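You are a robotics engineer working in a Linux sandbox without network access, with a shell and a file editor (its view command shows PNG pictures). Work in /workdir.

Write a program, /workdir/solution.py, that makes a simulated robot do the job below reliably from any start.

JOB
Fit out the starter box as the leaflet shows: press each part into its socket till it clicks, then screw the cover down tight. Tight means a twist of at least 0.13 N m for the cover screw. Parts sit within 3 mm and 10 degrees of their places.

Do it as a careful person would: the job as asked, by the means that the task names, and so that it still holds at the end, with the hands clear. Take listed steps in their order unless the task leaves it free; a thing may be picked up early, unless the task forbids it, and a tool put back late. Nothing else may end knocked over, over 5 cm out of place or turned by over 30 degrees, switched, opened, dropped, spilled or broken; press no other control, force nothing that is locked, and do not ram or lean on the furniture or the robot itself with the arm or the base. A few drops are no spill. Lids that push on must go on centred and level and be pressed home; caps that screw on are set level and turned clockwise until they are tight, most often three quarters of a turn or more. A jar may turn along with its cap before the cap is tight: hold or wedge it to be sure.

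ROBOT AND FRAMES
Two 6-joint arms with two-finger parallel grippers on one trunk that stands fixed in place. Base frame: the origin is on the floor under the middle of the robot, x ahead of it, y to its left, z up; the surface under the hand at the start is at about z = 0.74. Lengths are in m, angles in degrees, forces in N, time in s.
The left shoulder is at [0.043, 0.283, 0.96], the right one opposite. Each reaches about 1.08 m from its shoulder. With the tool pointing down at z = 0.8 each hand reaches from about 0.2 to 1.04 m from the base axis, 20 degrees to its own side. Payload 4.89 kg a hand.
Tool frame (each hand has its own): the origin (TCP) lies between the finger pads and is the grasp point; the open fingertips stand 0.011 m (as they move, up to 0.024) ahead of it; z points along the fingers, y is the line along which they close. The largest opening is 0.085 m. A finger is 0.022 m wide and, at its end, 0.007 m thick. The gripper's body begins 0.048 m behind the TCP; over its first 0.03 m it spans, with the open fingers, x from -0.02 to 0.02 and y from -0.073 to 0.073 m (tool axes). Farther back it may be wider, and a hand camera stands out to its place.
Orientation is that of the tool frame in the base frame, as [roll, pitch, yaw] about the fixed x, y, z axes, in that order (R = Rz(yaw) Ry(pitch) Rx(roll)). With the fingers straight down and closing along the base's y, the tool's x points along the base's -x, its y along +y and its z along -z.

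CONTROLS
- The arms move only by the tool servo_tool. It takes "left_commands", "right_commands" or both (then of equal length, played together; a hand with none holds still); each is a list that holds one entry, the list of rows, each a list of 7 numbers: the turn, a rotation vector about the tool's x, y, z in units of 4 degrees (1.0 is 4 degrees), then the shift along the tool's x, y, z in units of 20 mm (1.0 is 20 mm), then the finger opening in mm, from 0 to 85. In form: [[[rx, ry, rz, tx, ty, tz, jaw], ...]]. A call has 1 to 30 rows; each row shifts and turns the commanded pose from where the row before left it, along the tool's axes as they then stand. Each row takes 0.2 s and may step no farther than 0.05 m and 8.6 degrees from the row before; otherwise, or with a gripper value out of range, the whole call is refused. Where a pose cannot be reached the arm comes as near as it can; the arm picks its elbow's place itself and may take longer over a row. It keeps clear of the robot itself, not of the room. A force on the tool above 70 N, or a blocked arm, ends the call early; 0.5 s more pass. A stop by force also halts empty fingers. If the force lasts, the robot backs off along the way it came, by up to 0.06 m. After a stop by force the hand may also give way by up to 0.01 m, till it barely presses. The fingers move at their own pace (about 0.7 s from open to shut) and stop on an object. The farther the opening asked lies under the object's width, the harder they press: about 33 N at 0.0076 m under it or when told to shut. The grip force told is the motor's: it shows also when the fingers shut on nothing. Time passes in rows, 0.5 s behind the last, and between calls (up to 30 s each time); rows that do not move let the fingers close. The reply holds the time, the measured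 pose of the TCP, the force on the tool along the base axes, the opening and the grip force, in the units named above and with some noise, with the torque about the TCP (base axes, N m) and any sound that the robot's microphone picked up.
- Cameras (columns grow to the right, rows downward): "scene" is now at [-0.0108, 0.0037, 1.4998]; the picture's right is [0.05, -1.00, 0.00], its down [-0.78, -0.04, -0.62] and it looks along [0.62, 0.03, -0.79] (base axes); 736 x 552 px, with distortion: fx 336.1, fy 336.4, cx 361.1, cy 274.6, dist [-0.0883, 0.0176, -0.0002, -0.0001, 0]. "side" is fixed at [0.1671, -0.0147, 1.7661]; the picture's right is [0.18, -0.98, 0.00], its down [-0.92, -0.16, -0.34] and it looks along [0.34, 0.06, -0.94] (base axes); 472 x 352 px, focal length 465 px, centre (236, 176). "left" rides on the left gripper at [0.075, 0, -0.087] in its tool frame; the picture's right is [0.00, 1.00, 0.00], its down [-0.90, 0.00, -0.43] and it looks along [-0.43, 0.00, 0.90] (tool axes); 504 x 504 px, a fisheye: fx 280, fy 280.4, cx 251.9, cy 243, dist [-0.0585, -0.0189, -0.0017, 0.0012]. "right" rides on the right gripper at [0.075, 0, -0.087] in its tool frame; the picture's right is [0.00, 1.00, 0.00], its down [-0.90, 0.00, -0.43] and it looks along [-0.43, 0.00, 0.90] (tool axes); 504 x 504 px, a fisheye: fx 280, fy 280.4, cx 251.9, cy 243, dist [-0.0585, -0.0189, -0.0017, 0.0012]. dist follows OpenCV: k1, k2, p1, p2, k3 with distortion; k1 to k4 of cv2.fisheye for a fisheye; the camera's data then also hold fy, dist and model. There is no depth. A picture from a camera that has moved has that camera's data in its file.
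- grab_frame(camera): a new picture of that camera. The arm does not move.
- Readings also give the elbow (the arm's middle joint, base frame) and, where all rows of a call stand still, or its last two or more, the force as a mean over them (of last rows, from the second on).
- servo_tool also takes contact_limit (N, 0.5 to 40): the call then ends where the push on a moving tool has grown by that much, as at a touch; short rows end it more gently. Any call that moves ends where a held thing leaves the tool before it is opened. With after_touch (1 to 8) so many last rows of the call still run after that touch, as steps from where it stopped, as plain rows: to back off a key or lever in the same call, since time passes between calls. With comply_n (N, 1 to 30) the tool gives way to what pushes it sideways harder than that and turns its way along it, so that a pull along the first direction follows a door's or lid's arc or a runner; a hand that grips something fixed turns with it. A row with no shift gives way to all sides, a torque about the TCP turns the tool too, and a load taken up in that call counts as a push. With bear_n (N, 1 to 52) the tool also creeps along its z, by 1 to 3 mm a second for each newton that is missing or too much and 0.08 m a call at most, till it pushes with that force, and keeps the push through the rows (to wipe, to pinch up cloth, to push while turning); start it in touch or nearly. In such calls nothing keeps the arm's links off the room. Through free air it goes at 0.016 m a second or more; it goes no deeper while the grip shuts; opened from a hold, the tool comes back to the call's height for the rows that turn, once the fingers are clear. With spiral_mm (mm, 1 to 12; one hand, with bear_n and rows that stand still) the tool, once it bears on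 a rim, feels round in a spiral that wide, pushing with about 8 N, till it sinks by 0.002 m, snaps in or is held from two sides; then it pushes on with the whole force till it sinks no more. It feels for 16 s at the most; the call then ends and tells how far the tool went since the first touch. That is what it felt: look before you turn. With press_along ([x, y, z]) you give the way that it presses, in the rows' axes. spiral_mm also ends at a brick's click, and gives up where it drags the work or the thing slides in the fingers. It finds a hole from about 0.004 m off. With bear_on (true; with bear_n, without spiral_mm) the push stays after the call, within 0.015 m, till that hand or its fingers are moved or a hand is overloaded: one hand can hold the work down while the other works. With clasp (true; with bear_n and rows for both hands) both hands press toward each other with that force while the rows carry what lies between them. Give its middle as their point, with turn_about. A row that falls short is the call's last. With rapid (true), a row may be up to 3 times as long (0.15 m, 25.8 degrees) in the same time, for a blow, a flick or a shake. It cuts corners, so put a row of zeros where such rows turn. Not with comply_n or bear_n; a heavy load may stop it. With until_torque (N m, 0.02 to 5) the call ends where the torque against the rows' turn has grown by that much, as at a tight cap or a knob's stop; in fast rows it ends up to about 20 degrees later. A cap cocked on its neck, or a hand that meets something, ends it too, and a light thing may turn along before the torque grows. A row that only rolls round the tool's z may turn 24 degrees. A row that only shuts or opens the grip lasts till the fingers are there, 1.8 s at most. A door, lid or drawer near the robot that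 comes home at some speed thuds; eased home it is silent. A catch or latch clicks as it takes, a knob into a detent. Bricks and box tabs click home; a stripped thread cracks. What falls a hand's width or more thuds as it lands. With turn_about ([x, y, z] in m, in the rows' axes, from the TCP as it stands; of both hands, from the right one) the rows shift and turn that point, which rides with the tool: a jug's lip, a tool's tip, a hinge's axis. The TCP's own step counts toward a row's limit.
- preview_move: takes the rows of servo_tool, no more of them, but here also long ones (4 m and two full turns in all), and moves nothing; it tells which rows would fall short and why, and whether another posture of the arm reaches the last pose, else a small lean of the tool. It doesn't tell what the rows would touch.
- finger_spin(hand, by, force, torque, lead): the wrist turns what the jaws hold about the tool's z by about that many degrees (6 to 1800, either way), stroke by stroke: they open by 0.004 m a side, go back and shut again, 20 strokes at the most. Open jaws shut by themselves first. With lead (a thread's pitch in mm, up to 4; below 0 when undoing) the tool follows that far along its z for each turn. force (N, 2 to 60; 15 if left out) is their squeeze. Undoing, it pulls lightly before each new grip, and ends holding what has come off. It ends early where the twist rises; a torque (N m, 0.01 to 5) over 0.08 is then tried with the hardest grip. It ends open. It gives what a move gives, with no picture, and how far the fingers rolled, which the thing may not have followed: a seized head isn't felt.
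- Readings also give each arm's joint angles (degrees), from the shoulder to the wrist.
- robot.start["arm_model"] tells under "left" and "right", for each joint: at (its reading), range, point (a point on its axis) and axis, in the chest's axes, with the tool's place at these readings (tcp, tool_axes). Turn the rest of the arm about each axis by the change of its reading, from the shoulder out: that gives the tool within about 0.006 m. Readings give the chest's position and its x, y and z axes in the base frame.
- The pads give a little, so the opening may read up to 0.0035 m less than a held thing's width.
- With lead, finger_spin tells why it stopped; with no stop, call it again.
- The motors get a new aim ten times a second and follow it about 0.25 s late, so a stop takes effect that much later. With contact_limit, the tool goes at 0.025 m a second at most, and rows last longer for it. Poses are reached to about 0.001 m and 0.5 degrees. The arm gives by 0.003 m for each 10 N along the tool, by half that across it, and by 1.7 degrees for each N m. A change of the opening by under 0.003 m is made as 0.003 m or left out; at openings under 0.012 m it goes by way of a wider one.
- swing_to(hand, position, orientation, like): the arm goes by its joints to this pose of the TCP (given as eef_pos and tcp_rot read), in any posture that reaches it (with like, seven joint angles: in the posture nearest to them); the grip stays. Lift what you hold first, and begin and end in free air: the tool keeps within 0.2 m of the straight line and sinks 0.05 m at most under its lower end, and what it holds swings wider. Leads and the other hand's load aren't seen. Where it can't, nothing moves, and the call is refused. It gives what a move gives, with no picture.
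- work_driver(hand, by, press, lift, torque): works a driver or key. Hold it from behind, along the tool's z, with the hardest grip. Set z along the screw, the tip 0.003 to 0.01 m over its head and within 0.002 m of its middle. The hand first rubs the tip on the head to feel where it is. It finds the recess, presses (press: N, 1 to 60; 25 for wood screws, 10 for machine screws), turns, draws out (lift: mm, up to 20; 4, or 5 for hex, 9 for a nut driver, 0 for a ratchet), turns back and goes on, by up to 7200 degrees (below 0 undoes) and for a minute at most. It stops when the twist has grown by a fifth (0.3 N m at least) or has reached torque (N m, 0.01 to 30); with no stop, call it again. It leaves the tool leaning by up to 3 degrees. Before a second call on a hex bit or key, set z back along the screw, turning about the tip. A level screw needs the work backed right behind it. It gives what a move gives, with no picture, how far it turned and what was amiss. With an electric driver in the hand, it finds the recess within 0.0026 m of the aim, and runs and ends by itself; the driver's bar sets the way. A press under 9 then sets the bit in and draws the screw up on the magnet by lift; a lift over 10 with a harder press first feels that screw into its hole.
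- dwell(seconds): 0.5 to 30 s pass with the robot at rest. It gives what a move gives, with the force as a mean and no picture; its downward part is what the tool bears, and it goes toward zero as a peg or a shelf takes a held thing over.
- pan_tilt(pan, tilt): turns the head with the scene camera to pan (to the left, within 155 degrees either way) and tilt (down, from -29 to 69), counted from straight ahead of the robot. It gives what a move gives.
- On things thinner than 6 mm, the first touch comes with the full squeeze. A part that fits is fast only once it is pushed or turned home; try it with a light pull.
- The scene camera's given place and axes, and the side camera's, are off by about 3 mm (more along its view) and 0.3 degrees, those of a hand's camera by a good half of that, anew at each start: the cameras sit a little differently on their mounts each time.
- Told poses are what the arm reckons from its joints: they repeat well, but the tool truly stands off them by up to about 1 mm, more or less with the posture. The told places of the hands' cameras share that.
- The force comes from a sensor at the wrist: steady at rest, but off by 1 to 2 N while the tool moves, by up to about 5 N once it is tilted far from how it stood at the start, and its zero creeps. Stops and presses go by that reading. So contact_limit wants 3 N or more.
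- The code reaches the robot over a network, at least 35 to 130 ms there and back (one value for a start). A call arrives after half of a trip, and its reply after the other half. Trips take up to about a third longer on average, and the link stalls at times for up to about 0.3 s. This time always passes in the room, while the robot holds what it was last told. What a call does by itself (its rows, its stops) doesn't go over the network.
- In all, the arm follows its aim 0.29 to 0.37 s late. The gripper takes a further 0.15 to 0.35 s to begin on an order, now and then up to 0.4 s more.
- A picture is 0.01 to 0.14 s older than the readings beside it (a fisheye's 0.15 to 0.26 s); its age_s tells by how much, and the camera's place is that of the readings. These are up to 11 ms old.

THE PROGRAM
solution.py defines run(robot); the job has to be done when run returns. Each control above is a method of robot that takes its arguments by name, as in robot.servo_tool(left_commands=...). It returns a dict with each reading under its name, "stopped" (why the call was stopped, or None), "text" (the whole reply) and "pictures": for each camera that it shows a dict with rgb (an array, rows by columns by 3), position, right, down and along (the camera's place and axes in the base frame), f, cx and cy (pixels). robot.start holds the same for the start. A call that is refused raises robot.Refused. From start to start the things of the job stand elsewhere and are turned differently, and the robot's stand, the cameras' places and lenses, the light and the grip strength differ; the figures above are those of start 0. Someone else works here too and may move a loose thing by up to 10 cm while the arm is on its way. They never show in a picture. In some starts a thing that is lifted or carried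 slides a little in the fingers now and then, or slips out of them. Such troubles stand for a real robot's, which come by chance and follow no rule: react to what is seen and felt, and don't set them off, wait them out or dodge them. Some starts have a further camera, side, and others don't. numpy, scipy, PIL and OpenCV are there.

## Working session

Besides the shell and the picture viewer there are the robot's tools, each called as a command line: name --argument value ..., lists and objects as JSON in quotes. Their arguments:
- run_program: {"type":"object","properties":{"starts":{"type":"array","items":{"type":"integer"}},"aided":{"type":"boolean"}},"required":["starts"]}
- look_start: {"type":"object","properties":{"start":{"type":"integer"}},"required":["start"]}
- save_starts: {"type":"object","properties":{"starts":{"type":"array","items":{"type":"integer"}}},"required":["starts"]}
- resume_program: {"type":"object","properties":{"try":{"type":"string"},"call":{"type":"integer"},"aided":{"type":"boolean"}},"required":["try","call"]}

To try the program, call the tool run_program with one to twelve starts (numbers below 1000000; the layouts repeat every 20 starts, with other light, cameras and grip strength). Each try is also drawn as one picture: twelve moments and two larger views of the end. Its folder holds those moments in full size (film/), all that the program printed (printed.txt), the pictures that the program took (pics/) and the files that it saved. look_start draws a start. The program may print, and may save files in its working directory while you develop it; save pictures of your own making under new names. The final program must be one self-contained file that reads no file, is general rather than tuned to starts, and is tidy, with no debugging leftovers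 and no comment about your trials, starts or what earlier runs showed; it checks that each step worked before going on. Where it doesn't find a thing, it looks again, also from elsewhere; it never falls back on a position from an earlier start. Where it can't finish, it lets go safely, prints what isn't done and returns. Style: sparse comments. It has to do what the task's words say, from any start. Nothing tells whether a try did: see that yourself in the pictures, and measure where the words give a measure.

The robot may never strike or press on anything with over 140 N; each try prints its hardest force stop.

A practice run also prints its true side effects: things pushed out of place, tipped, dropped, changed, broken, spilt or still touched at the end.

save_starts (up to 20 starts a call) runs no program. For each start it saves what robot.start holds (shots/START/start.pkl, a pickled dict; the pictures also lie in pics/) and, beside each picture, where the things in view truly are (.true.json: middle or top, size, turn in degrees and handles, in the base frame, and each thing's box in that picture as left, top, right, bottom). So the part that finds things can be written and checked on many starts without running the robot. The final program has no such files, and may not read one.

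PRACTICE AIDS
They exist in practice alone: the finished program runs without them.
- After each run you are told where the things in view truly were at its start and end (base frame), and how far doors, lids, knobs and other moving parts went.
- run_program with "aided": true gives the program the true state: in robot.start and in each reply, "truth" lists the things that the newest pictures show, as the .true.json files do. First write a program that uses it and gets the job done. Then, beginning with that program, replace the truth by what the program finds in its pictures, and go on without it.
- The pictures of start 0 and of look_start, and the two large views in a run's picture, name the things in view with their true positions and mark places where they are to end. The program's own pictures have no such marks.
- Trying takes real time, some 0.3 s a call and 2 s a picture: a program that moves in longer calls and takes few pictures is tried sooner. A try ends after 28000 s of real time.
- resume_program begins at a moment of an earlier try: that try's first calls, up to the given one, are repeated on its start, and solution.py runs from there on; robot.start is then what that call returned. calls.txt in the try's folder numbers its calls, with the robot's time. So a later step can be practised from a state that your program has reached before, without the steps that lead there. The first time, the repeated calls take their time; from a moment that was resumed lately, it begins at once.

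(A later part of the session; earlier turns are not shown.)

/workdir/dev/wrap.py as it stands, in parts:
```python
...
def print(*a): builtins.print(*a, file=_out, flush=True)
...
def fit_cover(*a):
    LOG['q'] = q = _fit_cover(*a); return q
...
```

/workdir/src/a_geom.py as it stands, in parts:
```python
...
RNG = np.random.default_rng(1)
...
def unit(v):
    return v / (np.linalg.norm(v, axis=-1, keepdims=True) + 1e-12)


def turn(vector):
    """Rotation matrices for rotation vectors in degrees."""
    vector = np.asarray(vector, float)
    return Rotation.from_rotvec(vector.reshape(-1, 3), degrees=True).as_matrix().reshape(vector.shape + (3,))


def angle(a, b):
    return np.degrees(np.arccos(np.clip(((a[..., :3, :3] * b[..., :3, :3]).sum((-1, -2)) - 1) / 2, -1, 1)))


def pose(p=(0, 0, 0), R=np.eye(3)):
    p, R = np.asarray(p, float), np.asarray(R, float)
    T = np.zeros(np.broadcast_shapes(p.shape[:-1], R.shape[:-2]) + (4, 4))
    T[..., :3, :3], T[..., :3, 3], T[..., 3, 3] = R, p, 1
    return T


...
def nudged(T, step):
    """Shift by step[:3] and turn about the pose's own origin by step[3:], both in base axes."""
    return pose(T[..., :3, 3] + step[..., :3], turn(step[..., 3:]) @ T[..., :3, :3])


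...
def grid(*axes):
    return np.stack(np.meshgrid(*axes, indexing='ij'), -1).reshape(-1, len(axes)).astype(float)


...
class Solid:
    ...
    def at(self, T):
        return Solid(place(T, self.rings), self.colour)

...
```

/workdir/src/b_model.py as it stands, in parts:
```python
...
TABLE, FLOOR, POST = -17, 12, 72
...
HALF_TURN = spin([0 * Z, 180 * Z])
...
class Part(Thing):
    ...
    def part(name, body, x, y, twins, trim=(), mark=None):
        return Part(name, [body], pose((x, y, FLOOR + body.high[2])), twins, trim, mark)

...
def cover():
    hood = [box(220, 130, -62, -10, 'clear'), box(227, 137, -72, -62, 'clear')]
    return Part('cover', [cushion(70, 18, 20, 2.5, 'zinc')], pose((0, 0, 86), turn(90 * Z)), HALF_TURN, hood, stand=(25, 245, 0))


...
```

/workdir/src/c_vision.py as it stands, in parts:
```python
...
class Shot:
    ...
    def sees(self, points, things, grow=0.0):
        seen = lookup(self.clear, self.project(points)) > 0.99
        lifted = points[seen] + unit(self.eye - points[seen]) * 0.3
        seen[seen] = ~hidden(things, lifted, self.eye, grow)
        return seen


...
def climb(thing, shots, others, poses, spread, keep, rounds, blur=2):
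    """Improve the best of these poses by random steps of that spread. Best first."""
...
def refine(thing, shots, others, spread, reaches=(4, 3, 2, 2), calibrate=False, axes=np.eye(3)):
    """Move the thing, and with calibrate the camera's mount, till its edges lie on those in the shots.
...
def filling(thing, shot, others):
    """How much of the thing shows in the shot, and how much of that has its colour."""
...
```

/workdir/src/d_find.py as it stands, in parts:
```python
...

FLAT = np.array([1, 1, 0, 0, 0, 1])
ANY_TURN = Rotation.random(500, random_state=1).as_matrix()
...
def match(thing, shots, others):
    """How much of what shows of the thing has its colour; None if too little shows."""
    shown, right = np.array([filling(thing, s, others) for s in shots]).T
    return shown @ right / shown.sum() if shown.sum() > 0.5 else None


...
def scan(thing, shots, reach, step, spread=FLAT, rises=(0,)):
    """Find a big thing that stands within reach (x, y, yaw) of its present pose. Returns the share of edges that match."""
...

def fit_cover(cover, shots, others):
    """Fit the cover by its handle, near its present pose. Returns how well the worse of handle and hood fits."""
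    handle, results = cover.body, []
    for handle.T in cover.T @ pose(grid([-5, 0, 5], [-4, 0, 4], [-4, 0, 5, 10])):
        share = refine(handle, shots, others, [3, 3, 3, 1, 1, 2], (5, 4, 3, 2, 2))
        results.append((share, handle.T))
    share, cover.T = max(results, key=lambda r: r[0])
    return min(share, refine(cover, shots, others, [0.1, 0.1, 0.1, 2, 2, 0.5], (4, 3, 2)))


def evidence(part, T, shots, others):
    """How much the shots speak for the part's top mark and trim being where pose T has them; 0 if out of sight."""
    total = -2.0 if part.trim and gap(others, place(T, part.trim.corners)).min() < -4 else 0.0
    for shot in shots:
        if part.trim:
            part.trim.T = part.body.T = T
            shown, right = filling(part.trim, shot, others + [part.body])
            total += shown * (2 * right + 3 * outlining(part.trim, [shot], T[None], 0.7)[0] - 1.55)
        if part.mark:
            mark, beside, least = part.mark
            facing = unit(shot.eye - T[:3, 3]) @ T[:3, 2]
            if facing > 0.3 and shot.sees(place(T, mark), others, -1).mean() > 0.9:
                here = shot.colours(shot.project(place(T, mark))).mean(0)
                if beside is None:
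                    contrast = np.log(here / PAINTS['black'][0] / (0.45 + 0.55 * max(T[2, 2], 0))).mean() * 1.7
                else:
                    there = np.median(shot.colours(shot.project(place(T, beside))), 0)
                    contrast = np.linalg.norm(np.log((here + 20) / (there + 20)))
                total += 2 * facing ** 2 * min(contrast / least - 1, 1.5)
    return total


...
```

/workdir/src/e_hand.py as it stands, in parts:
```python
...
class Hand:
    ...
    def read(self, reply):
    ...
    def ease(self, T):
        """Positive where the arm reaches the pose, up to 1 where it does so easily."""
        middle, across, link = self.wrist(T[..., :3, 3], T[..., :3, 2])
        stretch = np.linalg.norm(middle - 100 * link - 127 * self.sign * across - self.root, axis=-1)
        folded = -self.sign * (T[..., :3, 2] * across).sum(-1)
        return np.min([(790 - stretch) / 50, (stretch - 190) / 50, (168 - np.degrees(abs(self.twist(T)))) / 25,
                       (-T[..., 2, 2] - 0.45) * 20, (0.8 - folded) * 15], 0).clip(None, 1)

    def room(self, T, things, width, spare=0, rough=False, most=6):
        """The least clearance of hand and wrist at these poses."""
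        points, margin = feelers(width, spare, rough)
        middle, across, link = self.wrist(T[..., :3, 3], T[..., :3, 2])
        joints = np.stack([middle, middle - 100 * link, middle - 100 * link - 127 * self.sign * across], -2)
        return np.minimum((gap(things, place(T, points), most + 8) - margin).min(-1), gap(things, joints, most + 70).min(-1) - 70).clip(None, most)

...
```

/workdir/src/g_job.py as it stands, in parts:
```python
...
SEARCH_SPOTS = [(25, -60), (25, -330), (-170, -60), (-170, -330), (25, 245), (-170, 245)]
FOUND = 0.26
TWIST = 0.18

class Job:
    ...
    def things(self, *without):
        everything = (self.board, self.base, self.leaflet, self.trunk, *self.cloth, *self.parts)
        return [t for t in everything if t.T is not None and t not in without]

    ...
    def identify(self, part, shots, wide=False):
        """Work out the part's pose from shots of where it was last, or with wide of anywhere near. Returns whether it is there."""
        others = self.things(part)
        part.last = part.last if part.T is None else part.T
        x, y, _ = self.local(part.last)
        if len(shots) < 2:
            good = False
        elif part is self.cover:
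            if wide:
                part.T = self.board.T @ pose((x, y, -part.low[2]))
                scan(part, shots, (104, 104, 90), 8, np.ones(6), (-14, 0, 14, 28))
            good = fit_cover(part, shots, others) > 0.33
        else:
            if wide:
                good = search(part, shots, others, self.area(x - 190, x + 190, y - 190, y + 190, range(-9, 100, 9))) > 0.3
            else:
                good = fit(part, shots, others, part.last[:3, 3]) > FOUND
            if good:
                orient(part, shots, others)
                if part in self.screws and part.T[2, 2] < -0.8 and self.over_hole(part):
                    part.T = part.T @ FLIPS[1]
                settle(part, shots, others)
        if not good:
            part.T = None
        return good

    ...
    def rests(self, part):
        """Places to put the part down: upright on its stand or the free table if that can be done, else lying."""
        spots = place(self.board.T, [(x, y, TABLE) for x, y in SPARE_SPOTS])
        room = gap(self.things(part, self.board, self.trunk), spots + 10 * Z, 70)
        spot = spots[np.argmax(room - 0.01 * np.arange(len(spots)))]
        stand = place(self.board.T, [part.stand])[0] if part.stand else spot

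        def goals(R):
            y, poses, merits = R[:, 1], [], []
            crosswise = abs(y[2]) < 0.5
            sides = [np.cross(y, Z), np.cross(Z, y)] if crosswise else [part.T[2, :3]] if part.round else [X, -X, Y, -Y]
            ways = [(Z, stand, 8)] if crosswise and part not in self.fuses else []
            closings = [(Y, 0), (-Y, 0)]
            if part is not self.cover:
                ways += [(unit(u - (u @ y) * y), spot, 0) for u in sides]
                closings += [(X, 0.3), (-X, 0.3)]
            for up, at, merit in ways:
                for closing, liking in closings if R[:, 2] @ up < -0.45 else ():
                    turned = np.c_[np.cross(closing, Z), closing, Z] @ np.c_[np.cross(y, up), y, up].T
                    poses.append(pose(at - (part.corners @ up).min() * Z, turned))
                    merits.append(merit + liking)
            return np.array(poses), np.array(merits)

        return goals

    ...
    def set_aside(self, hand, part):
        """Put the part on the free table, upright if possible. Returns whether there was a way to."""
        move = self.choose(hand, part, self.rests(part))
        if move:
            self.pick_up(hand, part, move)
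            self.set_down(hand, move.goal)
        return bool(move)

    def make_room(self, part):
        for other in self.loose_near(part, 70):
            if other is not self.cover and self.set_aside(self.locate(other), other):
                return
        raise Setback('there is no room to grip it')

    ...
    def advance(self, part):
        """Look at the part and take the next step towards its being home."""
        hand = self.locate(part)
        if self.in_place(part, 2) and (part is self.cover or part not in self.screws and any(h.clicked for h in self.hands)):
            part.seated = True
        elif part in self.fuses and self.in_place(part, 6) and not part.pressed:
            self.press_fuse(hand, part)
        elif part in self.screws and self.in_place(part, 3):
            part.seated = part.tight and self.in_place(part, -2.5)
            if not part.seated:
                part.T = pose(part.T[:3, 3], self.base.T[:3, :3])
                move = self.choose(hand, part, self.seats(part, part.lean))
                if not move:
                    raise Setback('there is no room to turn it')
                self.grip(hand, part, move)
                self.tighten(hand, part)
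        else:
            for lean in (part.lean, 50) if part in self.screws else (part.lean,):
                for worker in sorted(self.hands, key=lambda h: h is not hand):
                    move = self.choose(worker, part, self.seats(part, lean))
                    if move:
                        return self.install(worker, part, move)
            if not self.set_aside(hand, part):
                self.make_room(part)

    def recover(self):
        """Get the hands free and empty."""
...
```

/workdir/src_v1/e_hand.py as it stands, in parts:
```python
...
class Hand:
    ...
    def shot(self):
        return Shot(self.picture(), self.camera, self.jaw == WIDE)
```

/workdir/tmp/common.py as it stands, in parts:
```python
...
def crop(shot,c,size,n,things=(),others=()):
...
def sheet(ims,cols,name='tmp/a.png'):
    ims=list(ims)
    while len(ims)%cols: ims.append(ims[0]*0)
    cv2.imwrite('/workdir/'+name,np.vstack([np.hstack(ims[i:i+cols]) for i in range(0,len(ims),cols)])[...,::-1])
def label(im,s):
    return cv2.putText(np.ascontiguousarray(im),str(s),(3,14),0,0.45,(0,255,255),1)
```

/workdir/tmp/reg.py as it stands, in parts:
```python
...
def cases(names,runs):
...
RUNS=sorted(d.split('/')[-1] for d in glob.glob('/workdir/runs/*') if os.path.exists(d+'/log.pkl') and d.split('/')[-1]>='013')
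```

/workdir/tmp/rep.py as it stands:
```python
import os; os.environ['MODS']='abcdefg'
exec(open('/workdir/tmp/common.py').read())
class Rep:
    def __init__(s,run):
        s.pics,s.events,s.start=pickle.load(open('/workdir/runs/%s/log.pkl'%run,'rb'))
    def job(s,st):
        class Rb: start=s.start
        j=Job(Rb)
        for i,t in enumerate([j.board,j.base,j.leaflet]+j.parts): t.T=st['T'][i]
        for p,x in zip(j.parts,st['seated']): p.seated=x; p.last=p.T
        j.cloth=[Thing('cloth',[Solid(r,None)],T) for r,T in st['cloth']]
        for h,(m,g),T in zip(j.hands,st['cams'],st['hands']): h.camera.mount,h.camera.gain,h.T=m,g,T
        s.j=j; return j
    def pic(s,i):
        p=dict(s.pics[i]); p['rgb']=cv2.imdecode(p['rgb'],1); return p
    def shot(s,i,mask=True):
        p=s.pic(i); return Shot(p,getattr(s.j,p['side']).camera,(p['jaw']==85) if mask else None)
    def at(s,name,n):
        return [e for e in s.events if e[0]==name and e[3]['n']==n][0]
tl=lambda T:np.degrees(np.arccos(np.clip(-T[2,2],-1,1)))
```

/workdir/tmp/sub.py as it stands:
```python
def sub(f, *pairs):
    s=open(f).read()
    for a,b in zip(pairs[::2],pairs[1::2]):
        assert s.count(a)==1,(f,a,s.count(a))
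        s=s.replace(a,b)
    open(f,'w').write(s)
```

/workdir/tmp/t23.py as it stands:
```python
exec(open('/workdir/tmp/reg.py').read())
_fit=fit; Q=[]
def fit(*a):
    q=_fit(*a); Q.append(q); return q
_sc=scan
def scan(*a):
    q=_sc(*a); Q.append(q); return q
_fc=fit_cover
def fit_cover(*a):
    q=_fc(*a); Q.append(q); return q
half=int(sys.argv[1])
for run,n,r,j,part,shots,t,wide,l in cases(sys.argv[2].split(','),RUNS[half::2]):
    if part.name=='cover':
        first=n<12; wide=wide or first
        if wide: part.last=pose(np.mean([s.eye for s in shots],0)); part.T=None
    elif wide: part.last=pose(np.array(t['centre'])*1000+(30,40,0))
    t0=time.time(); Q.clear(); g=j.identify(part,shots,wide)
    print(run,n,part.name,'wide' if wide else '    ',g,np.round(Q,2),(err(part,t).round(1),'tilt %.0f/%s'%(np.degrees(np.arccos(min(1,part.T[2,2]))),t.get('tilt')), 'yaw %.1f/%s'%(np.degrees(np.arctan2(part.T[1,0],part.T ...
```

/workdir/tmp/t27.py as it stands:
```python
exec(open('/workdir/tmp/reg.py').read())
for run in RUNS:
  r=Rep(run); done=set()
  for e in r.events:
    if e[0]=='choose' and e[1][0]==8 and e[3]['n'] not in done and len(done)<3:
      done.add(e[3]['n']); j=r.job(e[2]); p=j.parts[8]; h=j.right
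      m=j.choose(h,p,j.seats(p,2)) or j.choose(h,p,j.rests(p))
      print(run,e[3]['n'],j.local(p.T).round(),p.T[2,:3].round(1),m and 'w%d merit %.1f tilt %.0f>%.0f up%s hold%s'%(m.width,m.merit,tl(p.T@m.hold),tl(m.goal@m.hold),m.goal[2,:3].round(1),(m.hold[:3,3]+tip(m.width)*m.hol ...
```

```bash
cd /workdir; cat > tmp/t28.py <<'E'
exec(open('/workdir/tmp/reg.py').read())
r=Rep('015_start16'); e=r.at('choose',152); j=r.job(e[2]); hand=j.right
print(hand.root, j.left.root)
for x in (345,370,395,420,470):
  for y in range(-420,60,40):
    p=np.array([x,y,752.]); out=''
    for head in (0,90,180,270):   # direction from the part to the wrist
        ok=[]
        for tilt in (30,45,60):
            d=turn(head*Z)@X; z=-(np.cos(np.radians(tilt))*Z+np.sin(np.radians(tilt))*d); c=np.cross(d,Z)
            g=''
            for s in (1,-1):
                T=pose(p-20*z,np.c_[np.cross(s*c,z),s*c,z]); g+='#' if hand.ease(T)>0 and hand.room(T,[j.trunk],30,2)>0.8 else '.'
            ok.append(g)
        out+='  %3d:'%head+' '.join(ok)
    print(x,'%4d'%y,out)
E
python tmp/t28.py
```

```text
[  60.1 -420.1  960. ] [ 60.1 419.9 960. ]
345 -420     0:## .# .#   90:.. .. ..  180:.. .. ..  270:## ## ##
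345 -380     0:.# .# .#   90:.. .. ..  180:.. .. ..  270:.. ## ##
345 -340     0:.# .# .#   90:.. .. ##  180:.. .. ..  270:.. ## ##
345 -300     0:.# .# .#   90:.. .. ##  180:.. .. ..  270:.. .. ##
345 -260     0:.# .# .#   90:.. ## ##  180:.. .. ..  270:.. .. ##
345 -220     0:.# .# .#   90:.. ## ##  180:.. .. ..  270:.. .. ..
345 -180     0:## .# .#   90:.. ## ##  180:.. .. ..  270:.. .. ..
345 -140     0:## ## .#   90:## ## ##  180:.. .. ..  270:.. .. ..
345 -100     0:## ## .#   90:## ## ##  180:.. .. ..  270:.. .. ..
345  -60     0:## ## ##   90:## ## ##  180:.. .. ..  270:.. .. ..
345  -20     0:## ## ##   90:## ## ##  180:.. .. ..  270:.. .. ..
345   20     0:## ## ##   90:## ## ##  180:.. .. ..  270:.. .. ..
370 -420     0:## .# .#   90:.. ## ..  180:.. .. ..  270:## ## ##
370 -380     0:.# .# .#   90:## ## ##  180:.. .. ..  270:## ## ##
370 -340     0:.# .# .#   90:## ## ##  180:.. .. ..  270:## ## ##
370 -300     0:.# .# .#   90:## ## ##  180:.. .. ..  270:## ## ##
370 -260     0:.# .# .#   90:## ## ##  180:.. .. ..  270:.. ## ##
370 -220     0:.# .# .#   90:## ## ##  180:.. .. ..  270:## .. ##
370 -180     0:## .# .#   90:## ## ##  180:.. .. ..  270:.. ## ##
370 -140     0:## .# .#   90:## ## ##  180:.. .. ..  270:.. ## ##
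370 -100     0:## ## .#   90:## ## ##  180:.. .. ..  270:## .. ##
370  -60     0:## ## .#   90:## ## ##  180:.. .. ..  270:## ## ..
370  -20     0:## ## ##   90:## ## ##  180:.. .. ..  270:## ## ##
370   20     0:## ## ##   90:## ## ##  180:.. .. ..  270:## ## ##
395 -420     0:## .# .#   90:## ## ..  180:.. .. ..  270:## ## ##
395 -380     0:.# .# .#   90:## ## ..  180:.. .. ..  270:## ## ##
395 -340     0:.# .# .#   90:## ## ##  180:.. .. ..  270:## ## ##
395 -300     0:.# .# .#   90:## ## ##  180:.. .. ..  270:## ## ##
395 -260     0:.# .# .#   90:## ## ##  180:.. .. ..  270:## ## ##
395 -220     0:.# .# .#   90:## ## ##  180:.. .. ..  270:## ## ##
395 -180     0:.# .# .#   90:## ## ##  180:.. .. ..  270:## ## ##
395 -140     0:## .# .#   90:## ## ##  180:.. .. ..  270:## ## ##
395 -100     0:## ## .#   90:## ## ##  180:.. .. ..  270:## ## ##
395  -60     0:## ## .#   90:## ## ##  180:.. .. ..  270:## ## ##
395  -20     0:## ## ##   90:## ## ##  180:.. .. ..  270:## ## ##
395   20     0:## ## ##   90:## ## ##  180:.. .. ..  270:## ## ##
420 -420     0:## .# .#   90:## ## ..  180:.. .. ..  270:## ## ##
420 -380     0:.# .# .#   90:## ## ..  180:.. .. ..  270:## ## ##
420 -340     0:.# .# .#   90:## ## ##  180:.. .. ..  270:## ## ##
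420 -300     0:.# .# .#   90:## ## ##  180:.. .. ..  270:## ## ##
420 -260     0:.# .# .#   90:## ## ##  180:.. .. ..  270:## ## ##
420 -220     0:.# .# .#   90:## ## ##  180:.. .. ..  270:## ## ##
420 -180     0:.# .# .#   90:## ## ##  180:.. .. ..  270:## ## ##
420 -140     0:## .# .#   90:## ## ##  180:.. .. ..  270:## ## ##
420 -100     0:## ## .#   90:## ## ##  180:.. .. ..  270:## ## ##
420  -60     0:## ## .#   90:## ## ##  180:.. .. ..  270:## ## ##
420  -20     0:## ## ##   90:## ## ##  180:.. .. ..  270:## ## ##
420   20     0:## ## ##   90:## ## ##  180:.. .. ..  270:## ## ##
470 -420     0:.# .# .#   90:## ## ..  180:.. .. ..  270:## ## ##
470 -380     0:.# .# .#   90:## ## ..  180:.. .. ..  270:## ## ##
470 -340     0:.# .# .#   90:## ## ..  180:.. .. #.  270:## ## ##
470 -300     0:.# .# .#   90:## ## ##  180:.. .. ..  270:## ## ##
470 -260     0:.# .# .#   90:## ## ##  180:.. .. ..  270:## ## ##
470 -220     0:.# .# .#   90:## ## ##  180:.. .. ..  270:## ## ##
470 -180     0:.# .# .#   90:## ## ##  180:.. .. ..  270:## ## ##
470 -140     0:## .# .#   90:## ## ##  180:.. .. ..  270:## ## ##
470 -100     0:## ## .#   90:## ## ##  180:.. .. ..  270:## ## ##
470  -60     0:## ## .#   90:## ## ##  180:.. .. ..  270:## ## ##
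470  -20     0:## ## .#   90:## ## ##  180:.. .. ..  270:## ## ##
470   20     0:## ## ##   90:## ## ##  180:## .. ..  270:## ## ##
```

```bash
cd /workdir && cat > tmp/e1.py <<'E'
exec(open('tmp/sub.py').read())
sub('src/g_job.py',"""            closings = [(Y, 0), (-Y, 0)]
            if part is not self.cover:
                ways += [(unit(u - (u @ y) * y), spot, 0) for u in sides]
                closings += [(X, 0.3), (-X, 0.3)]
            for up, at, merit in ways:
                for closing, liking in closings if R[:, 2] @ up < -0.45 else ():
                    turned = np.c_[np.cross(closing, Z), closing, Z] @ np.c_[np.cross(y, up), y, up].T
                    poses.append(pose(at - (part.corners @ up).min() * Z, turned))
                    merits.append(merit + liking)
""","""            closings = [Y, -Y]
            if part is not self.cover:
                ways += [(unit(u - (u @ y) * y), spot, 0) for u in sides]
                closings += [X, -X]
            for up, at, merit in ways:
                for closing in closings if R[:, 2] @ up < -0.45 else ():
                    turned = np.c_[np.cross(closing, Z), closing, Z] @ np.c_[np.cross(y, up), y, up].T
                    poses.append(pose(at - (part.corners @ up).min() * Z, turned))
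                    merits.append(merit + 3 * abs(turned[1, 2]) + 0.3 * abs(closing[0]))
""",'''else lying."""''','''else lying across the robot."""''',
"""            if not self.set_aside(hand, part):
                self.make_room(part)
""","""            if not self.set_aside(hand, part):
                self.make_room(part)
            part.mishaps += 0.5
""")
E
python tmp/e1.py; sed -i "s/(m.hold\[:3,3\]+tip(m.width)\*m.hold\[:3,2\]).round(1))/m.goal[:3,2].round(1))/" tmp/t27.py; python tmp/t27.py | grep -v "up\[0. 0. 1.\]"; cat tmp/t10.py
```

```text
013_start2 102 [-175. -120.    1.] [ 0.  0. -1.] w22 merit 14.9 tilt 45>45 up[-1.  0.  0.] hold[ 0. -1.  0.]
014_start4 105 [ 158. -362.   -6.] [-0. -1.  0.] w32 merit 13.2 tilt 0>0 up[ 0. -1.  0.] hold[0. 1. 0.]
014_start5 97 [ 142. -376.   -6.] [ 0. -1.  0.] w36 merit 15.3 tilt 0>0 up[ 0. -1.  0.] hold[0. 1. 0.]
014_start9 116 [123. -94.  11.] [-0. -1. -0.] w36 merit 15.2 tilt 0>0 up[ 0. -1.  0.] hold[ 0. -1.  0.]
015_start11 150 [-175. -120.   -5.] [ 0. -1. -0.] w36 merit 15.4 tilt 0>0 up[ 0. -1.  0.] hold[0. 1. 0.]
015_start12 112 [ 165. -284.   -6.] [-0. -1.  0.] w36 merit 13.9 tilt 0>0 up[ 0. -1.  0.] hold[ 0. -1.  0.]
015_start12 117 [-174. -120.   -6.] [ 0. -1. -0.] w36 merit 15.2 tilt 0>0 up[ 0. -1.  0.] hold[0. 1. 0.]
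015_start12 121 [-174. -120.   -6.] [-0. -1.  0.] w36 merit 15.2 tilt 0>0 up[ 0. -1.  0.] hold[ 0. -1.  0.]
015_start13 121 [ 135. -402.   -6.] [0. 1. 0.] w36 merit 15.3 tilt 0>0 up[0. 1. 0.] hold[0. 1. 0.]
015_start13 131 [-174. -121.   -6.] [-0.  1.  0.] w36 merit 15.3 tilt 0>0 up[0. 1. 0.] hold[ 0. -1.  0.]
015_start16 152 [-175. -120.   -6.] [-0. -1. -0.] w36 merit 15.3 tilt 0>0 up[ 0. -1.  0.] hold[0. 1. 0.]
exec(open('tmp/common.py').read())
cals=pickle.load(open('tmp/cals.pkl','rb'))
yaw=lambda T:np.degrees(np.arctan2(T[1,0],T[0,0]))
ims=[]
for k in map(int,sys.argv[1:]):
    A,L,S,T,O=load(k); t0=time.time()
    sc=[Shot(A[-1],Camera())]
    balance(sc,grid(np.arange(260,380,10),np.arange(-200,200,20),[740]),[],'table')
    board=Thing('board',board_solids(),pose((600,50,757)))
    sh=scan(board,sc,(160,240,18),20)
    s='%2d board %s %.1f %.2f'%(k,(board.T[:3,3]-O)[:2].round(1),yaw(board.T),sh)
    lf=T['starter box leaflet']; leaf=Thing('leaflet',leaflet_solids(),board.T@pose((290,0,TABLE)))
    err=lambda:((leaf.T[:2,3]-np.array(lf['centre'][:2])*1000).round(),round(yaw(leaf.T)-lf['yaw']-90,1))
    scan(leaf,sc,(45,135,10),15); s+=' leaf %s %s'%err()
    cam=Camera(); cam.mount,cam.gain,B=cals[k,0]; shots=[Shot(p,cam,True) for p in A[:11]]
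    sh=scan(leaf,shots,(30,30,6),10); s+=' %s %s'%err()+' %.2f'%sh
    if k%10<4:
        leaf.T=pose(np.r_[np.array(lf['centre'][:2])*1000,740],turn(Z*(lf['yaw']+90)))
        ims+=[crop(x,place(leaf.T,[[-60,0,50]])[0],600,400,[leaf]) for x in (sc[0],shots[5])]
    cam=Camera(); cam.mount,cam.gain,B=cals[k,1]; shots=[Shot(p,cam,True) for p in L[:3]]
    c=cover(); c.T=B@pose((25+40,245-30,72),turn(12*Z)); scan(c,shots,(110,110,30),10); sh=settle(c,shots,[])
    ct=[t for p in L for t in p['truth'] if t['name']=='starter cover'][0]
    s+=' cover %s %.1f %.2f m%.2f'%((c.T[:3,3]-np.array(ct['centre'])*1000-[0,0,31]).round(1),yaw(c.T)-ct['yaw'],sh,match(c,shots,[]))
    print(s,'%.0fs'%(time.time()-t0),flush=True)
sheet(ims,4,'tmp/g%s.png'%sys.argv[1])
```

```bash
cd /workdir && sed -i 's/ways = \[(Z, stand, 8)\]/ways = [(Z, stand, 12)]/' src/g_job.py && cat > tmp/t29.py <<'E'
exec(open('/workdir/tmp/reg.py').read())
half=int(sys.argv[1])
for run,n,r,j,part,shots,t,wide,l in cases(['cover'],RUNS[half::2]):
    if not(n==8 or wide): continue
    c=np.array(t['centre'])*1000+31*Z; T=pose(c,turn(t.get('yaw')*Z))
    if sum(s.sees(c[None],[])[0] for s in shots)<3: continue
    out=[]
    for k in range(3):
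        start=nudged(T,np.r_[RNG.uniform(-30,30,2),0,0,0,RNG.uniform(-20,20)]); start[2,3]=j.board.T[2,3]+72
        poses=nudged(start,grid(np.arange(-48,49,8),np.arange(-48,49,8),(-14,0,14,28),[0],[0],np.arange(-30,31,6)))
        d=lambda P:np.linalg.norm((P-T)[:,:3,3],axis=1)+np.minimum(angle(P,T),angle(P,T@HALF_TURN[1]))*1.5
        p1=climb(part,shots,[],poses,np.array([8,8,4,3,3,4]),24,12,5); p2=climb(part,shots,[],p1,np.array([4,4,2,1,1,1]),8,8)
        res=[]
        for part.T in p2: res.append((refine(part,shots,[],[3,3,2,1,1,1],(6,4,3,2)),part.T))
        s,part.T=max(res,key=lambda r:r[0]); e0=d(part.T[None])[0]; q=fit_cover(part,shots,j.things(part))
        out.append('%4.1f %4.1f | %.2f %4.1f > %.2f %4.1f'%(d(p1).min(),d(p2).min(),s,e0,q,d(part.T[None])[0]))
    print(run,n,'   ||  '.join(out),flush=True)
E
(OMP_NUM_THREADS=1 python tmp/t29.py 0 > tmp/o1 2>&1 & OMP_NUM_THREADS=1 python tmp/t29.py 1 > tmp/o2 2>&1; wait); cat tmp/o1 tmp/o2
```

```text
013_start0 8  3.1  4.5 | 0.56  3.1 > 0.51  2.1   ||   3.4  3.4 | 0.56  3.1 > 0.51  2.1   ||   2.3  2.3 | 0.57  3.0 > 0.51  2.1
013_start2 8  2.5  2.9 | 0.51  2.5 > 0.49  1.9   ||   4.6  5.4 | 0.50  2.7 > 0.49  1.9   ||   3.1  4.4 | 0.51  2.3 > 0.49  1.9
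014_start4 8  2.6  3.6 | 0.53  2.2 > 0.51  2.1   ||   2.7  3.3 | 0.53  2.5 > 0.51  2.1   ||   3.1  3.8 | 0.53  2.6 > 0.51  2.1
014_start4 150  3.9  7.0 | 0.58  2.5 > 0.53  1.4   ||   2.5  2.4 | 0.58  2.5 > 0.53  1.4   ||   5.1  4.7 | 0.58  2.5 > 0.53  1.4
014_start6 8  4.4  2.8 | 0.51  2.6 > 0.48  2.1   ||   5.9  2.1 | 0.51  2.6 > 0.48  2.1   ||   4.1  5.3 | 0.51  2.5 > 0.48  2.1
014_start8 8  2.7  4.6 | 0.54  3.1 > 0.56  2.2   ||   2.6  3.3 | 0.54  3.2 > 0.56  2.2   ||   1.8  2.6 | 0.55  3.0 > 0.56  2.2
014_start8 145  1.9  3.3 | 0.54  2.3 > 0.52  1.8   ||   4.4  4.2 | 0.53  2.5 > 0.52  1.8   ||   2.8  3.4 | 0.53  2.2 > 0.52  1.8
014_start8 149  7.5 10.5 | 0.36  9.1 > 0.44  4.5   ||   9.4 10.4 | 0.36  8.9 > 0.44  4.5   ||   9.5  8.5 | 0.55  2.3 > 0.54  2.1
014_start8 169 10.0 66.0 | 0.26 77.3 > 0.25 86.2   ||   7.0 10.0 | 0.35  8.2 > 0.47  5.0   ||  10.3 68.5 | 0.22 81.8 > 0.22 84.8
014_start8 184  2.2  1.9 | 0.51  3.0 > 0.48  1.9   ||   3.3  2.6 | 0.51  3.0 > 0.48  2.0   ||   2.0  1.7 | 0.51  3.0 > 0.48  2.0
014_start8 188  9.8 69.0 | 0.32 72.4 > 0.25 80.9   ||  11.1 71.3 | 0.32 71.4 > 0.30 81.1   ||   9.3 69.2 | 0.31 72.4 > 0.25 82.8
015_start11 8  4.0  2.5 | 0.42  3.7 > 0.46  2.0   ||   4.5  3.9 | 0.42  3.6 > 0.46  2.0   ||   4.8  3.9 | 0.42  3.5 > 0.46  2.0
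015_start13 8 10.7  7.4 | 0.37  8.1 > 0.25 14.8   ||  12.1  8.9 | 0.37  8.1 > 0.24 14.6   ||  10.2  6.1 | 0.36  8.4 > 0.25 14.4
015_start16 8  2.9  2.6 | 0.51  2.6 > 0.50  2.4   ||   2.8  4.3 | 0.51  2.6 > 0.50  2.4   ||   4.3  4.6 | 0.51  2.7 > 0.50  2.4
013_start1 8  3.0  3.8 | 0.52  3.6 > 0.50  3.0   ||   3.2  2.8 | 0.52  3.7 > 0.50  3.0   ||   2.7  3.1 | 0.51  3.7 > 0.50  3.0
013_start3 8  3.1  4.2 | 0.51  2.8 > 0.51  2.4   ||   4.2  3.0 | 0.53  2.5 > 0.51  2.4   ||   4.5  3.5 | 0.51  2.7 > 0.51  2.4
014_start5 8  2.5  2.6 | 0.50  3.1 > 0.51  2.6   ||   3.2  2.5 | 0.49  3.2 > 0.50  2.6   ||   2.3  2.3 | 0.49  3.2 > 0.50  2.6
014_start7 8  5.2  5.3 | 0.48  1.9 > 0.50  1.6   ||   7.5  4.4 | 0.49  2.0 > 0.50  1.7   ||   6.4  4.0 | 0.48  2.0 > 0.49  1.7
014_start9 8  3.2  3.4 | 0.50  2.9 > 0.49  2.3   ||   3.6  3.3 | 0.50  3.1 > 0.49  2.3   ||   3.4  2.9 | 0.50  3.0 > 0.49  2.3
015_start12 8  4.1  3.1 | 0.51  2.5 > 0.50  2.2   ||   3.4  3.0 | 0.51  2.5 > 0.50  2.2   ||   2.9  3.5 | 0.51  2.5 > 0.50  2.2
015_start15 8  5.0  3.4 | 0.48  2.7 > 0.47  2.5   ||   3.1  3.2 | 0.48  2.8 > 0.48  2.5   ||   3.4  3.3 | 0.48  2.7 > 0.47  2.5
```

```bash
cd /workdir && cat > tmp/t30.py <<'E'
exec(open('/workdir/tmp/reg.py').read())
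ims=[]
for run,n,r,j,part,shots,t,wide,l in cases(['cover'],['015_start13','014_start8']):
    if (run,n) not in (('015_start13',8),('014_start8',188),('014_start8',169)): continue
    c=np.array(t['centre'])*1000+31*Z; part.T=pose(c,turn(t.get('yaw')*Z))
    print(run,n,[refine(part,[s],[],np.zeros(6),(3,)) for s in shots], j.left.camera.mount[:3,3])
    ims+=[crop(s,c-30*Z,300,380,[part]) for s in shots]
sheet(ims,4)
E
python tmp/t30.py; head -n 3 runs/015_start13/log.txt runs/015_start14/log.txt
```

```text
015_start13 8 [np.float64(0.1891415148637191), np.float64(0.10988189358914902), np.float64(0.34752872562391146), np.float64(0.18869249884461925)] [ 0.28  0.5  -1.48]
014_start8 169 [np.float64(0.33636167333086814), np.float64(0.3423019472940538), np.float64(0.28637147289354625), np.float64(0.31337900922513945)] [-0.61  0.14 -1.94]
014_start8 188 [np.float64(0.34347565858506673), np.float64(0.3741602183394701), np.float64(0.2672962460015051), np.float64(0.32332385398262437)] [-0.61  0.14 -1.94]
==> runs/015_start13/log.txt <==
  t26 #4 find_base [646.2  96.4 756.9] mount [ 0.3  0.5 -1.5] [array([645.,  95., 793.])] (8s)
  t50 #8 identify cover n4 False q0.24 ev0.00 none (20s)
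  t95 #12 find_base [645.   95.3 756.5] mount [-0.4 -0.3 -0.7] [array([645.,  95., 793.])] (7s)

==> runs/015_start14/log.txt <==
  t27 #4 find_base [596.7  -4.  757.5] mount [-0.5  1.  -3.4] [array([595.,  -5., 793.])] (7s)
  t50 #8 identify cover n4 True q0.34 ev0.00 [ 22.8 243.8  74.6] up[ 0. -0.  1.] err[ 0.2 -1.7  3.1] tilt 3/0 (21s)
  t94 #12 find_base [595.5  -5.6 756.4] mount [ 0.4 -0.5 -0.8] [array([595.,  -5., 793.])] (7s)
```

View /workdir/tmp/a.png

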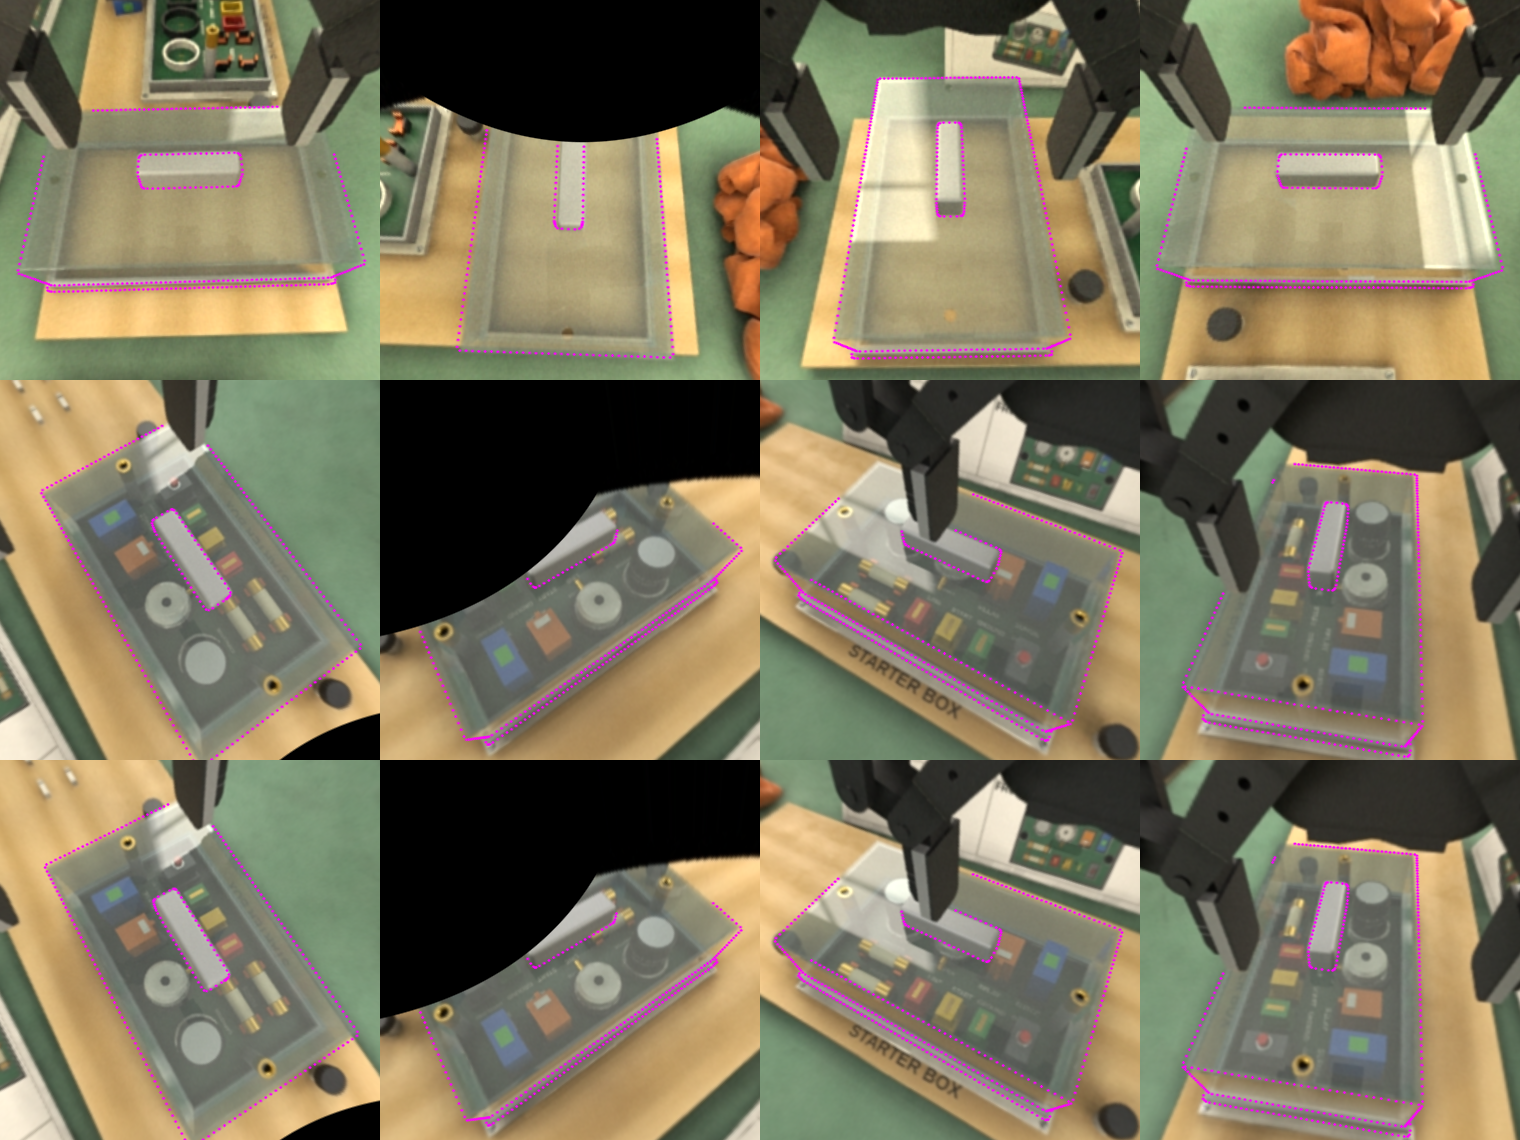

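```bash
cd /workdir && cat > tmp/e1.py <<'E'
exec(open('tmp/sub.py').read())
s=open('src/d_find.py').read()
a=s.index('def fit_cover'); b=s.index('def evidence')
open('src/d_find.py','w').write(s[:a]+'''def fit_cover(cover, shots, others):
    """Fit the cover by its handle, near its present pose. Returns how well handle and hood fit, from 0 to 1."""
    handle, results = cover.body, []
    for handle.T in cover.T @ pose(grid([-5, 0, 5], [-4, 0, 4], [-4, 0, 5, 10])):
        share = refine(handle, shots, others, [3, 3, 3, 1, 1, 2], (5, 4, 3, 2, 2))
        results.append((share * (match(handle, shots, others) or 0), handle.T))
    quality, cover.T = max(results, key=lambda r: r[0])
    return quality * np.sqrt(refine(cover, shots, others, [0.1, 0.1, 0.1, 2, 2, 0.5], (4, 3, 2)))


def search_cover(cover, shots, others, start):
    """Look for the cover round a pose on the board: first standing level on table, board or base, then askew."""
    for spread in (FLAT, np.ones(6)):
        cover.T = start
        scan(cover, shots, (104, 104, 90), 8, spread, (TABLE, 0, 14, 28))
        quality = fit_cover(cover, shots, others)
        if quality > FOUND:
            break
    return quality


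'''+s[b:])
sub('src/d_find.py',"FLAT = np","FOUND = 0.26\nFLAT = np")
sub('src/g_job.py',"FOUND = 0.26\n","","""            if wide:
                part.T = self.board.T @ pose((x, y, -part.low[2]))
                scan(part, shots, (104, 104, 90), 8, np.ones(6), (-14, 0, 14, 28))
            good = fit_cover(part, shots, others) > 0.33
""","""            start = self.board.T @ pose((x, y, -part.low[2]))
            good = (search_cover(part, shots, others, start) if wide else fit_cover(part, shots, others)) > FOUND
""")
E
python tmp/e1.py;  (OMP_NUM_THREADS=1 python tmp/t23.py 0 cover > tmp/o1 2>&1 & OMP_NUM_THREADS=1 python tmp/t23.py 1 cover > tmp/o2 2>&1; wait); cat tmp/o1 tmp/o2 | sed 's/  */ /g;s/array//;s/| was.*//' | grep -v "013_start0 1[789]" | cut -c1-200
```

```text
Still running in the background as job /tmp/bash_jobs.1000/7c6d0eba2497 (pid 2644).
```

```bash
cd /workdir; cat /tmp/bash_jobs.1000/7c6d0eba2497/stdout | sed 's/np.float64//g' | cut -c1-130; cat > tmp/t31.py <<'E'
exec(open('/workdir/tmp/reg.py').read())
ims=[]
r=Rep('015_start15')
for e in r.events:
    if e[0]=='grip' and e[1][0]==7:
        j=r.job(e[2]); part=j.parts[7]; n=e[3]['n']; s=r.shot(n-1); body=part.body; body.T=part.T; o=j.things(part)
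        f=filling(body,s,o); sh=refine(body,[s],o,FLAT*3,(5,4,3,2))
        print(n,np.round(f,2),'%.2f %.1f'%(sh,np.linalg.norm((body.T-part.T)[:3,3])),np.round(filling(body,s,o),2))
        ims.append(label(crop(s,part.T[:3,3],110,300,[body]),n))
for n in (246,269):
    p=r.pic(n); ims.append(cv2.resize(p['rgb'][154:454,102:402],(300,300)))
sheet(ims,5)
E
python tmp/t31.py
```

```text
013_start0 8 cover wide True [0.43 0.39] (([-0.3, -0.4, -1.1]), 'tilt 0/0', 'yaw 5.6/5.0') 25s 
013_start0 165 cover True [0.43] (([-0.2, 0.1, -1.1]), 'tilt 0/0', 'yaw 5.6/5.0') 3s 
013_start0 200 cover True [0.44] (([-0.1, 0. , -1.1]), 'tilt 0/0', 'yaw 5.6/5.0') 3s 
013_start0 205 cover True [0.43] (([-0.3, 0.1, -1.1]), 'tilt 0/0', 'yaw 5.5/5.0') 3s 
013_start2 8 cover wide True [0.4 0.42] (([ 0.1, 0.7, -0.9]), 'tilt 1/0', 'yaw 180.0/0.0') 23s 
013_start2 153 cover True [0.44] (([ 0.2, 0.6, -0.9]), 'tilt 0/0', 'yaw 180.0/0.0') 3s 
014_start4 8 cover wide True [0.38 0.44] (([-0.2, 0.2, -1.2]), 'tilt 1/0', 'yaw 179.9/0.0') 24s 
014_start4 141 cover True [0.42] (([ 0. , 0.1, -0.9]), 'tilt 0/0', 'yaw 180.0/0.0') 3s 
014_start4 146 cover True [0.48] (([-0. , 0. , -0.6]), 'tilt 0/0', 'yaw 89.6/-90.0') 3s 
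014_start4 150 cover wide True [0.45 0.45] (([-0.2, -0.1, -0.8]), 'tilt 0/0', 'yaw 89.6/-90.0') 24s 
014_start4 154 cover True [0.48] (([ 0.1, 0. , -0.7]), 'tilt 0/0', 'yaw 89.7/-90.0') 4s 
014_start6 8 cover wide True [0.37 0.37] (([-0.5, -0.3, -1.4]), 'tilt 0/0', 'yaw 0.2/0.0') 24s 
014_start6 141 cover True [0.39] (([-0.3, -0.3, -1.3]), 'tilt 0/0', 'yaw 0.1/0.0') 3s 
014_start6 146 cover True [0.37] (([ 0.6, -0.5, -0.4]), 'tilt 0/0', 'yaw 90.2/-90.0') 4s 
014_start8 8 cover wide True [0.4 0.43] (([-0.5, 0.4, -1.5]), 'tilt 0/0', 'yaw 0.1/0.0') 23s 
014_start8 136 cover True [0.41] (([-0.6, 0.1, -1. ]), 'tilt 0/0', 'yaw 0.1/0.0') 3s 
014_start8 141 cover True [0.41] (([-0.7, 0.3, -0.2]), 'tilt 0/0', 'yaw 90.6/90.0') 4s 
014_start8 145 cover wide True [0.44 0.39] (([-0.4, 0.4, -0.6]), 'tilt 0/0', 'yaw 90.7/90.0') 23s 
014_start8 149 cover wide True [0.49 0.4 ] (([-1. , 0.3, -0.3]), 'tilt 0/0', 'yaw 90.7/90.0') 23s 
014_start8 153 cover wide False [0.08 0.02 0.12 0.01] 43s 
014_start8 156 cover wide False [0.19 0.09 0.21 0.14] 34s 
014_start8 158 cover wide False [0.05 0. 0.06 0. ] 22s 
014_start8 162 cover wide False [0.11 0.06 0.13 0.06] 46s 
014_start8 165 cover wide False [0.19 0.07 0.22 0.07] 32s 
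014_start8 169 cover wide True [0.47 0.4 ] (([-1.1, 0.4, -0.5]), 'tilt 0/0', 'yaw 90.7/90.0') 24s 
014_start8 173 cover wide False [0.11 0.01 0.12 0.01] 44s 
014_start8 176 cover wide False [0.2 0.16 0.22 0.17] 36s 
014_start8 180 cover True [0.4] (([-0.6, 0.4, -0.3]), 'tilt 0/0', 'yaw 90.7/90.0') 4s 
014_start8 184 cover wide True [0.42 0.35] (([-0.4, 0.5, -0.5]), 'tilt 0/0', 'yaw 90.8/90.0') 24s 
014_start8 188 cover wide False [0.17 0.18 0.24 0.12] 47s 
014_start8 192 cover True [0.39] (([-0.6, 0.2, -0.2]), 'tilt 0/0', 'yaw 90.6/90.0') 3s 
015_start11 8 cover wide True [0.38 0.33] (([ 0.2, 0.1, -1.2]), 'tilt 1/0', 'yaw 179.9/0.0') 23s 
015_start11 184 cover True [0.38] (([ 0.3, 0.4, -0.8]), 'tilt 0/0', 'yaw 179.8/0.0') 3s 
015_start11 189 cover True [0.42] (([-0.6, 0.1, -1.1]), 'tilt 0/0', 'yaw 89.9/-90.0') 4s 
015_start13 8 cover wide False [0.38 0.19 0.36 0.18] 46s 
015_start16 8 cover wide True [0.41 0.38] (([-0. , 1.4, -1. ]), 'tilt 0/0', 'yaw 0.2/0.0') 23s 
015_start16 218 cover True [0.46] (([ 0.2, 1.2, -0.8]), 'tilt 0/0', 'yaw 0.1/0.0') 3s 
015_start16 223 cover True [0.43] (([-0.4, 0.6, 0. ]), 'tilt 0/0', 'yaw 90.1/90.0') 4s 
013_start1 8 cover wide True [0.43 0.4 ] (([-0.1, 1.1, -2. ]), 'tilt 0/0', 'yaw 0.1/0.0') 25s 
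013_start1 155 cover True [0.38] (([-0.2, 0.8, -1.8]), 'tilt 0/0', 'yaw 0.2/0.0') 3s 
013_start3 8 cover wide True [0.45 0.41] (([-0.3, 0.4, -1.7]), 'tilt 0/0', 'yaw 179.8/0.0') 24s 
013_start3 153 cover True [0.45] (([-0.4, 0.6, -1.5]), 'tilt 0/0', 'yaw 179.8/0.0') 3s 
014_start5 8 cover wide True [0.38 0.42] (([-0.2, 0.7, -1.8]), 'tilt 1/0', 'yaw 0.0/0.0') 24s 
014_start5 128 cover True [0.44] (([-0. , 0.6, -1.6]), 'tilt 0/0', 'yaw 0.1/0.0') 3s 
014_start5 133 cover True [0.42] (([-0.6, 0.1, -0.1]), 'tilt 0/0', 'yaw 90.0/90.0') 4s 
014_start7 8 cover wide True [0.43 0.32] (([ 0. , 0.5, -0.8]), 'tilt 0/0', 'yaw 0.3/0.0') 24s 
014_start7 189 cover True [0.37] (([ 0.5, 0.5, -0.9]), 'tilt 0/0', 'yaw 0.3/0.0') 3s 
014_start7 194 cover True [0.43] (([-0.2, 0.6, -0.7]), 'tilt 0/0', 'yaw 90.0/90.0') 4s 
014_start9 8 cover wide True [0.37 0.4 ] (([ 0.5, 0.8, -1.2]), 'tilt 1/0', 'yaw 179.9/0.0') 23s 
014_start9 147 cover True [0.4] (([ 0.4, 0.9, -1. ]), 'tilt 0/0', 'yaw 179.9/0.0') 3s 
014_start9 152 cover True [0.42] (([-0.7, -0.8, -1. ]), 'tilt 0/0', 'yaw 89.8/-90.0') 4s 
015_start12 8 cover wide True [0.33 0.39] (([-0.3, 1.1, -1. ]), 'tilt 0/0', 'yaw 0.1/0.0') 24s 
015_start12 167 cover True [0.34] (([-0.1, 1.2, -0.6]), 'tilt 0/0', 'yaw 0.2/0.0') 3s 
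015_start12 172 cover True [0.38] (([-0.1, -0.3, -0.2]), 'tilt 0/0', 'yaw 90.3/90.0') 4s 
015_start15 8 cover wide True [0.42 0.36] (([ 0.4, 0.3, -1.6]), 'tilt 1/0', 'yaw 179.9/0.0') 23s 
264 [1.   0.46] 0.82 0.1 [1.   0.46]
269 [1.   0.23] 0.67 0.6 [1.   0.27]
275 [1.   0.53] 0.50 0.9 [1.   0.55]
280 [1.  0.2] 0.77 0.0 [1.  0.2]
285 [1.   0.16] 0.74 0.2 [1.   0.16]
290 [1.   0.23] 0.78 0.7 [1.   0.25]
296 [1.  0.7] 0.50 0.3 [1.  0.7]
301 [1.   0.15] 0.81 0.3 [1.   0.15]
306 [1.   0.24] 0.77 0.9 [1.   0.26]
312 [1.  0.4] 0.49 0.3 [1.  0.4]
318 [1.  0.7] 0.62 1.0 [1.  0.7]
323 [1.   0.17] 0.83 0.4 [1.   0.17]
328 [1.   0.15] 0.77 0.3 [1.   0.16]
333 [1.   0.18] 0.80 0.5 [1.   0.19]
```

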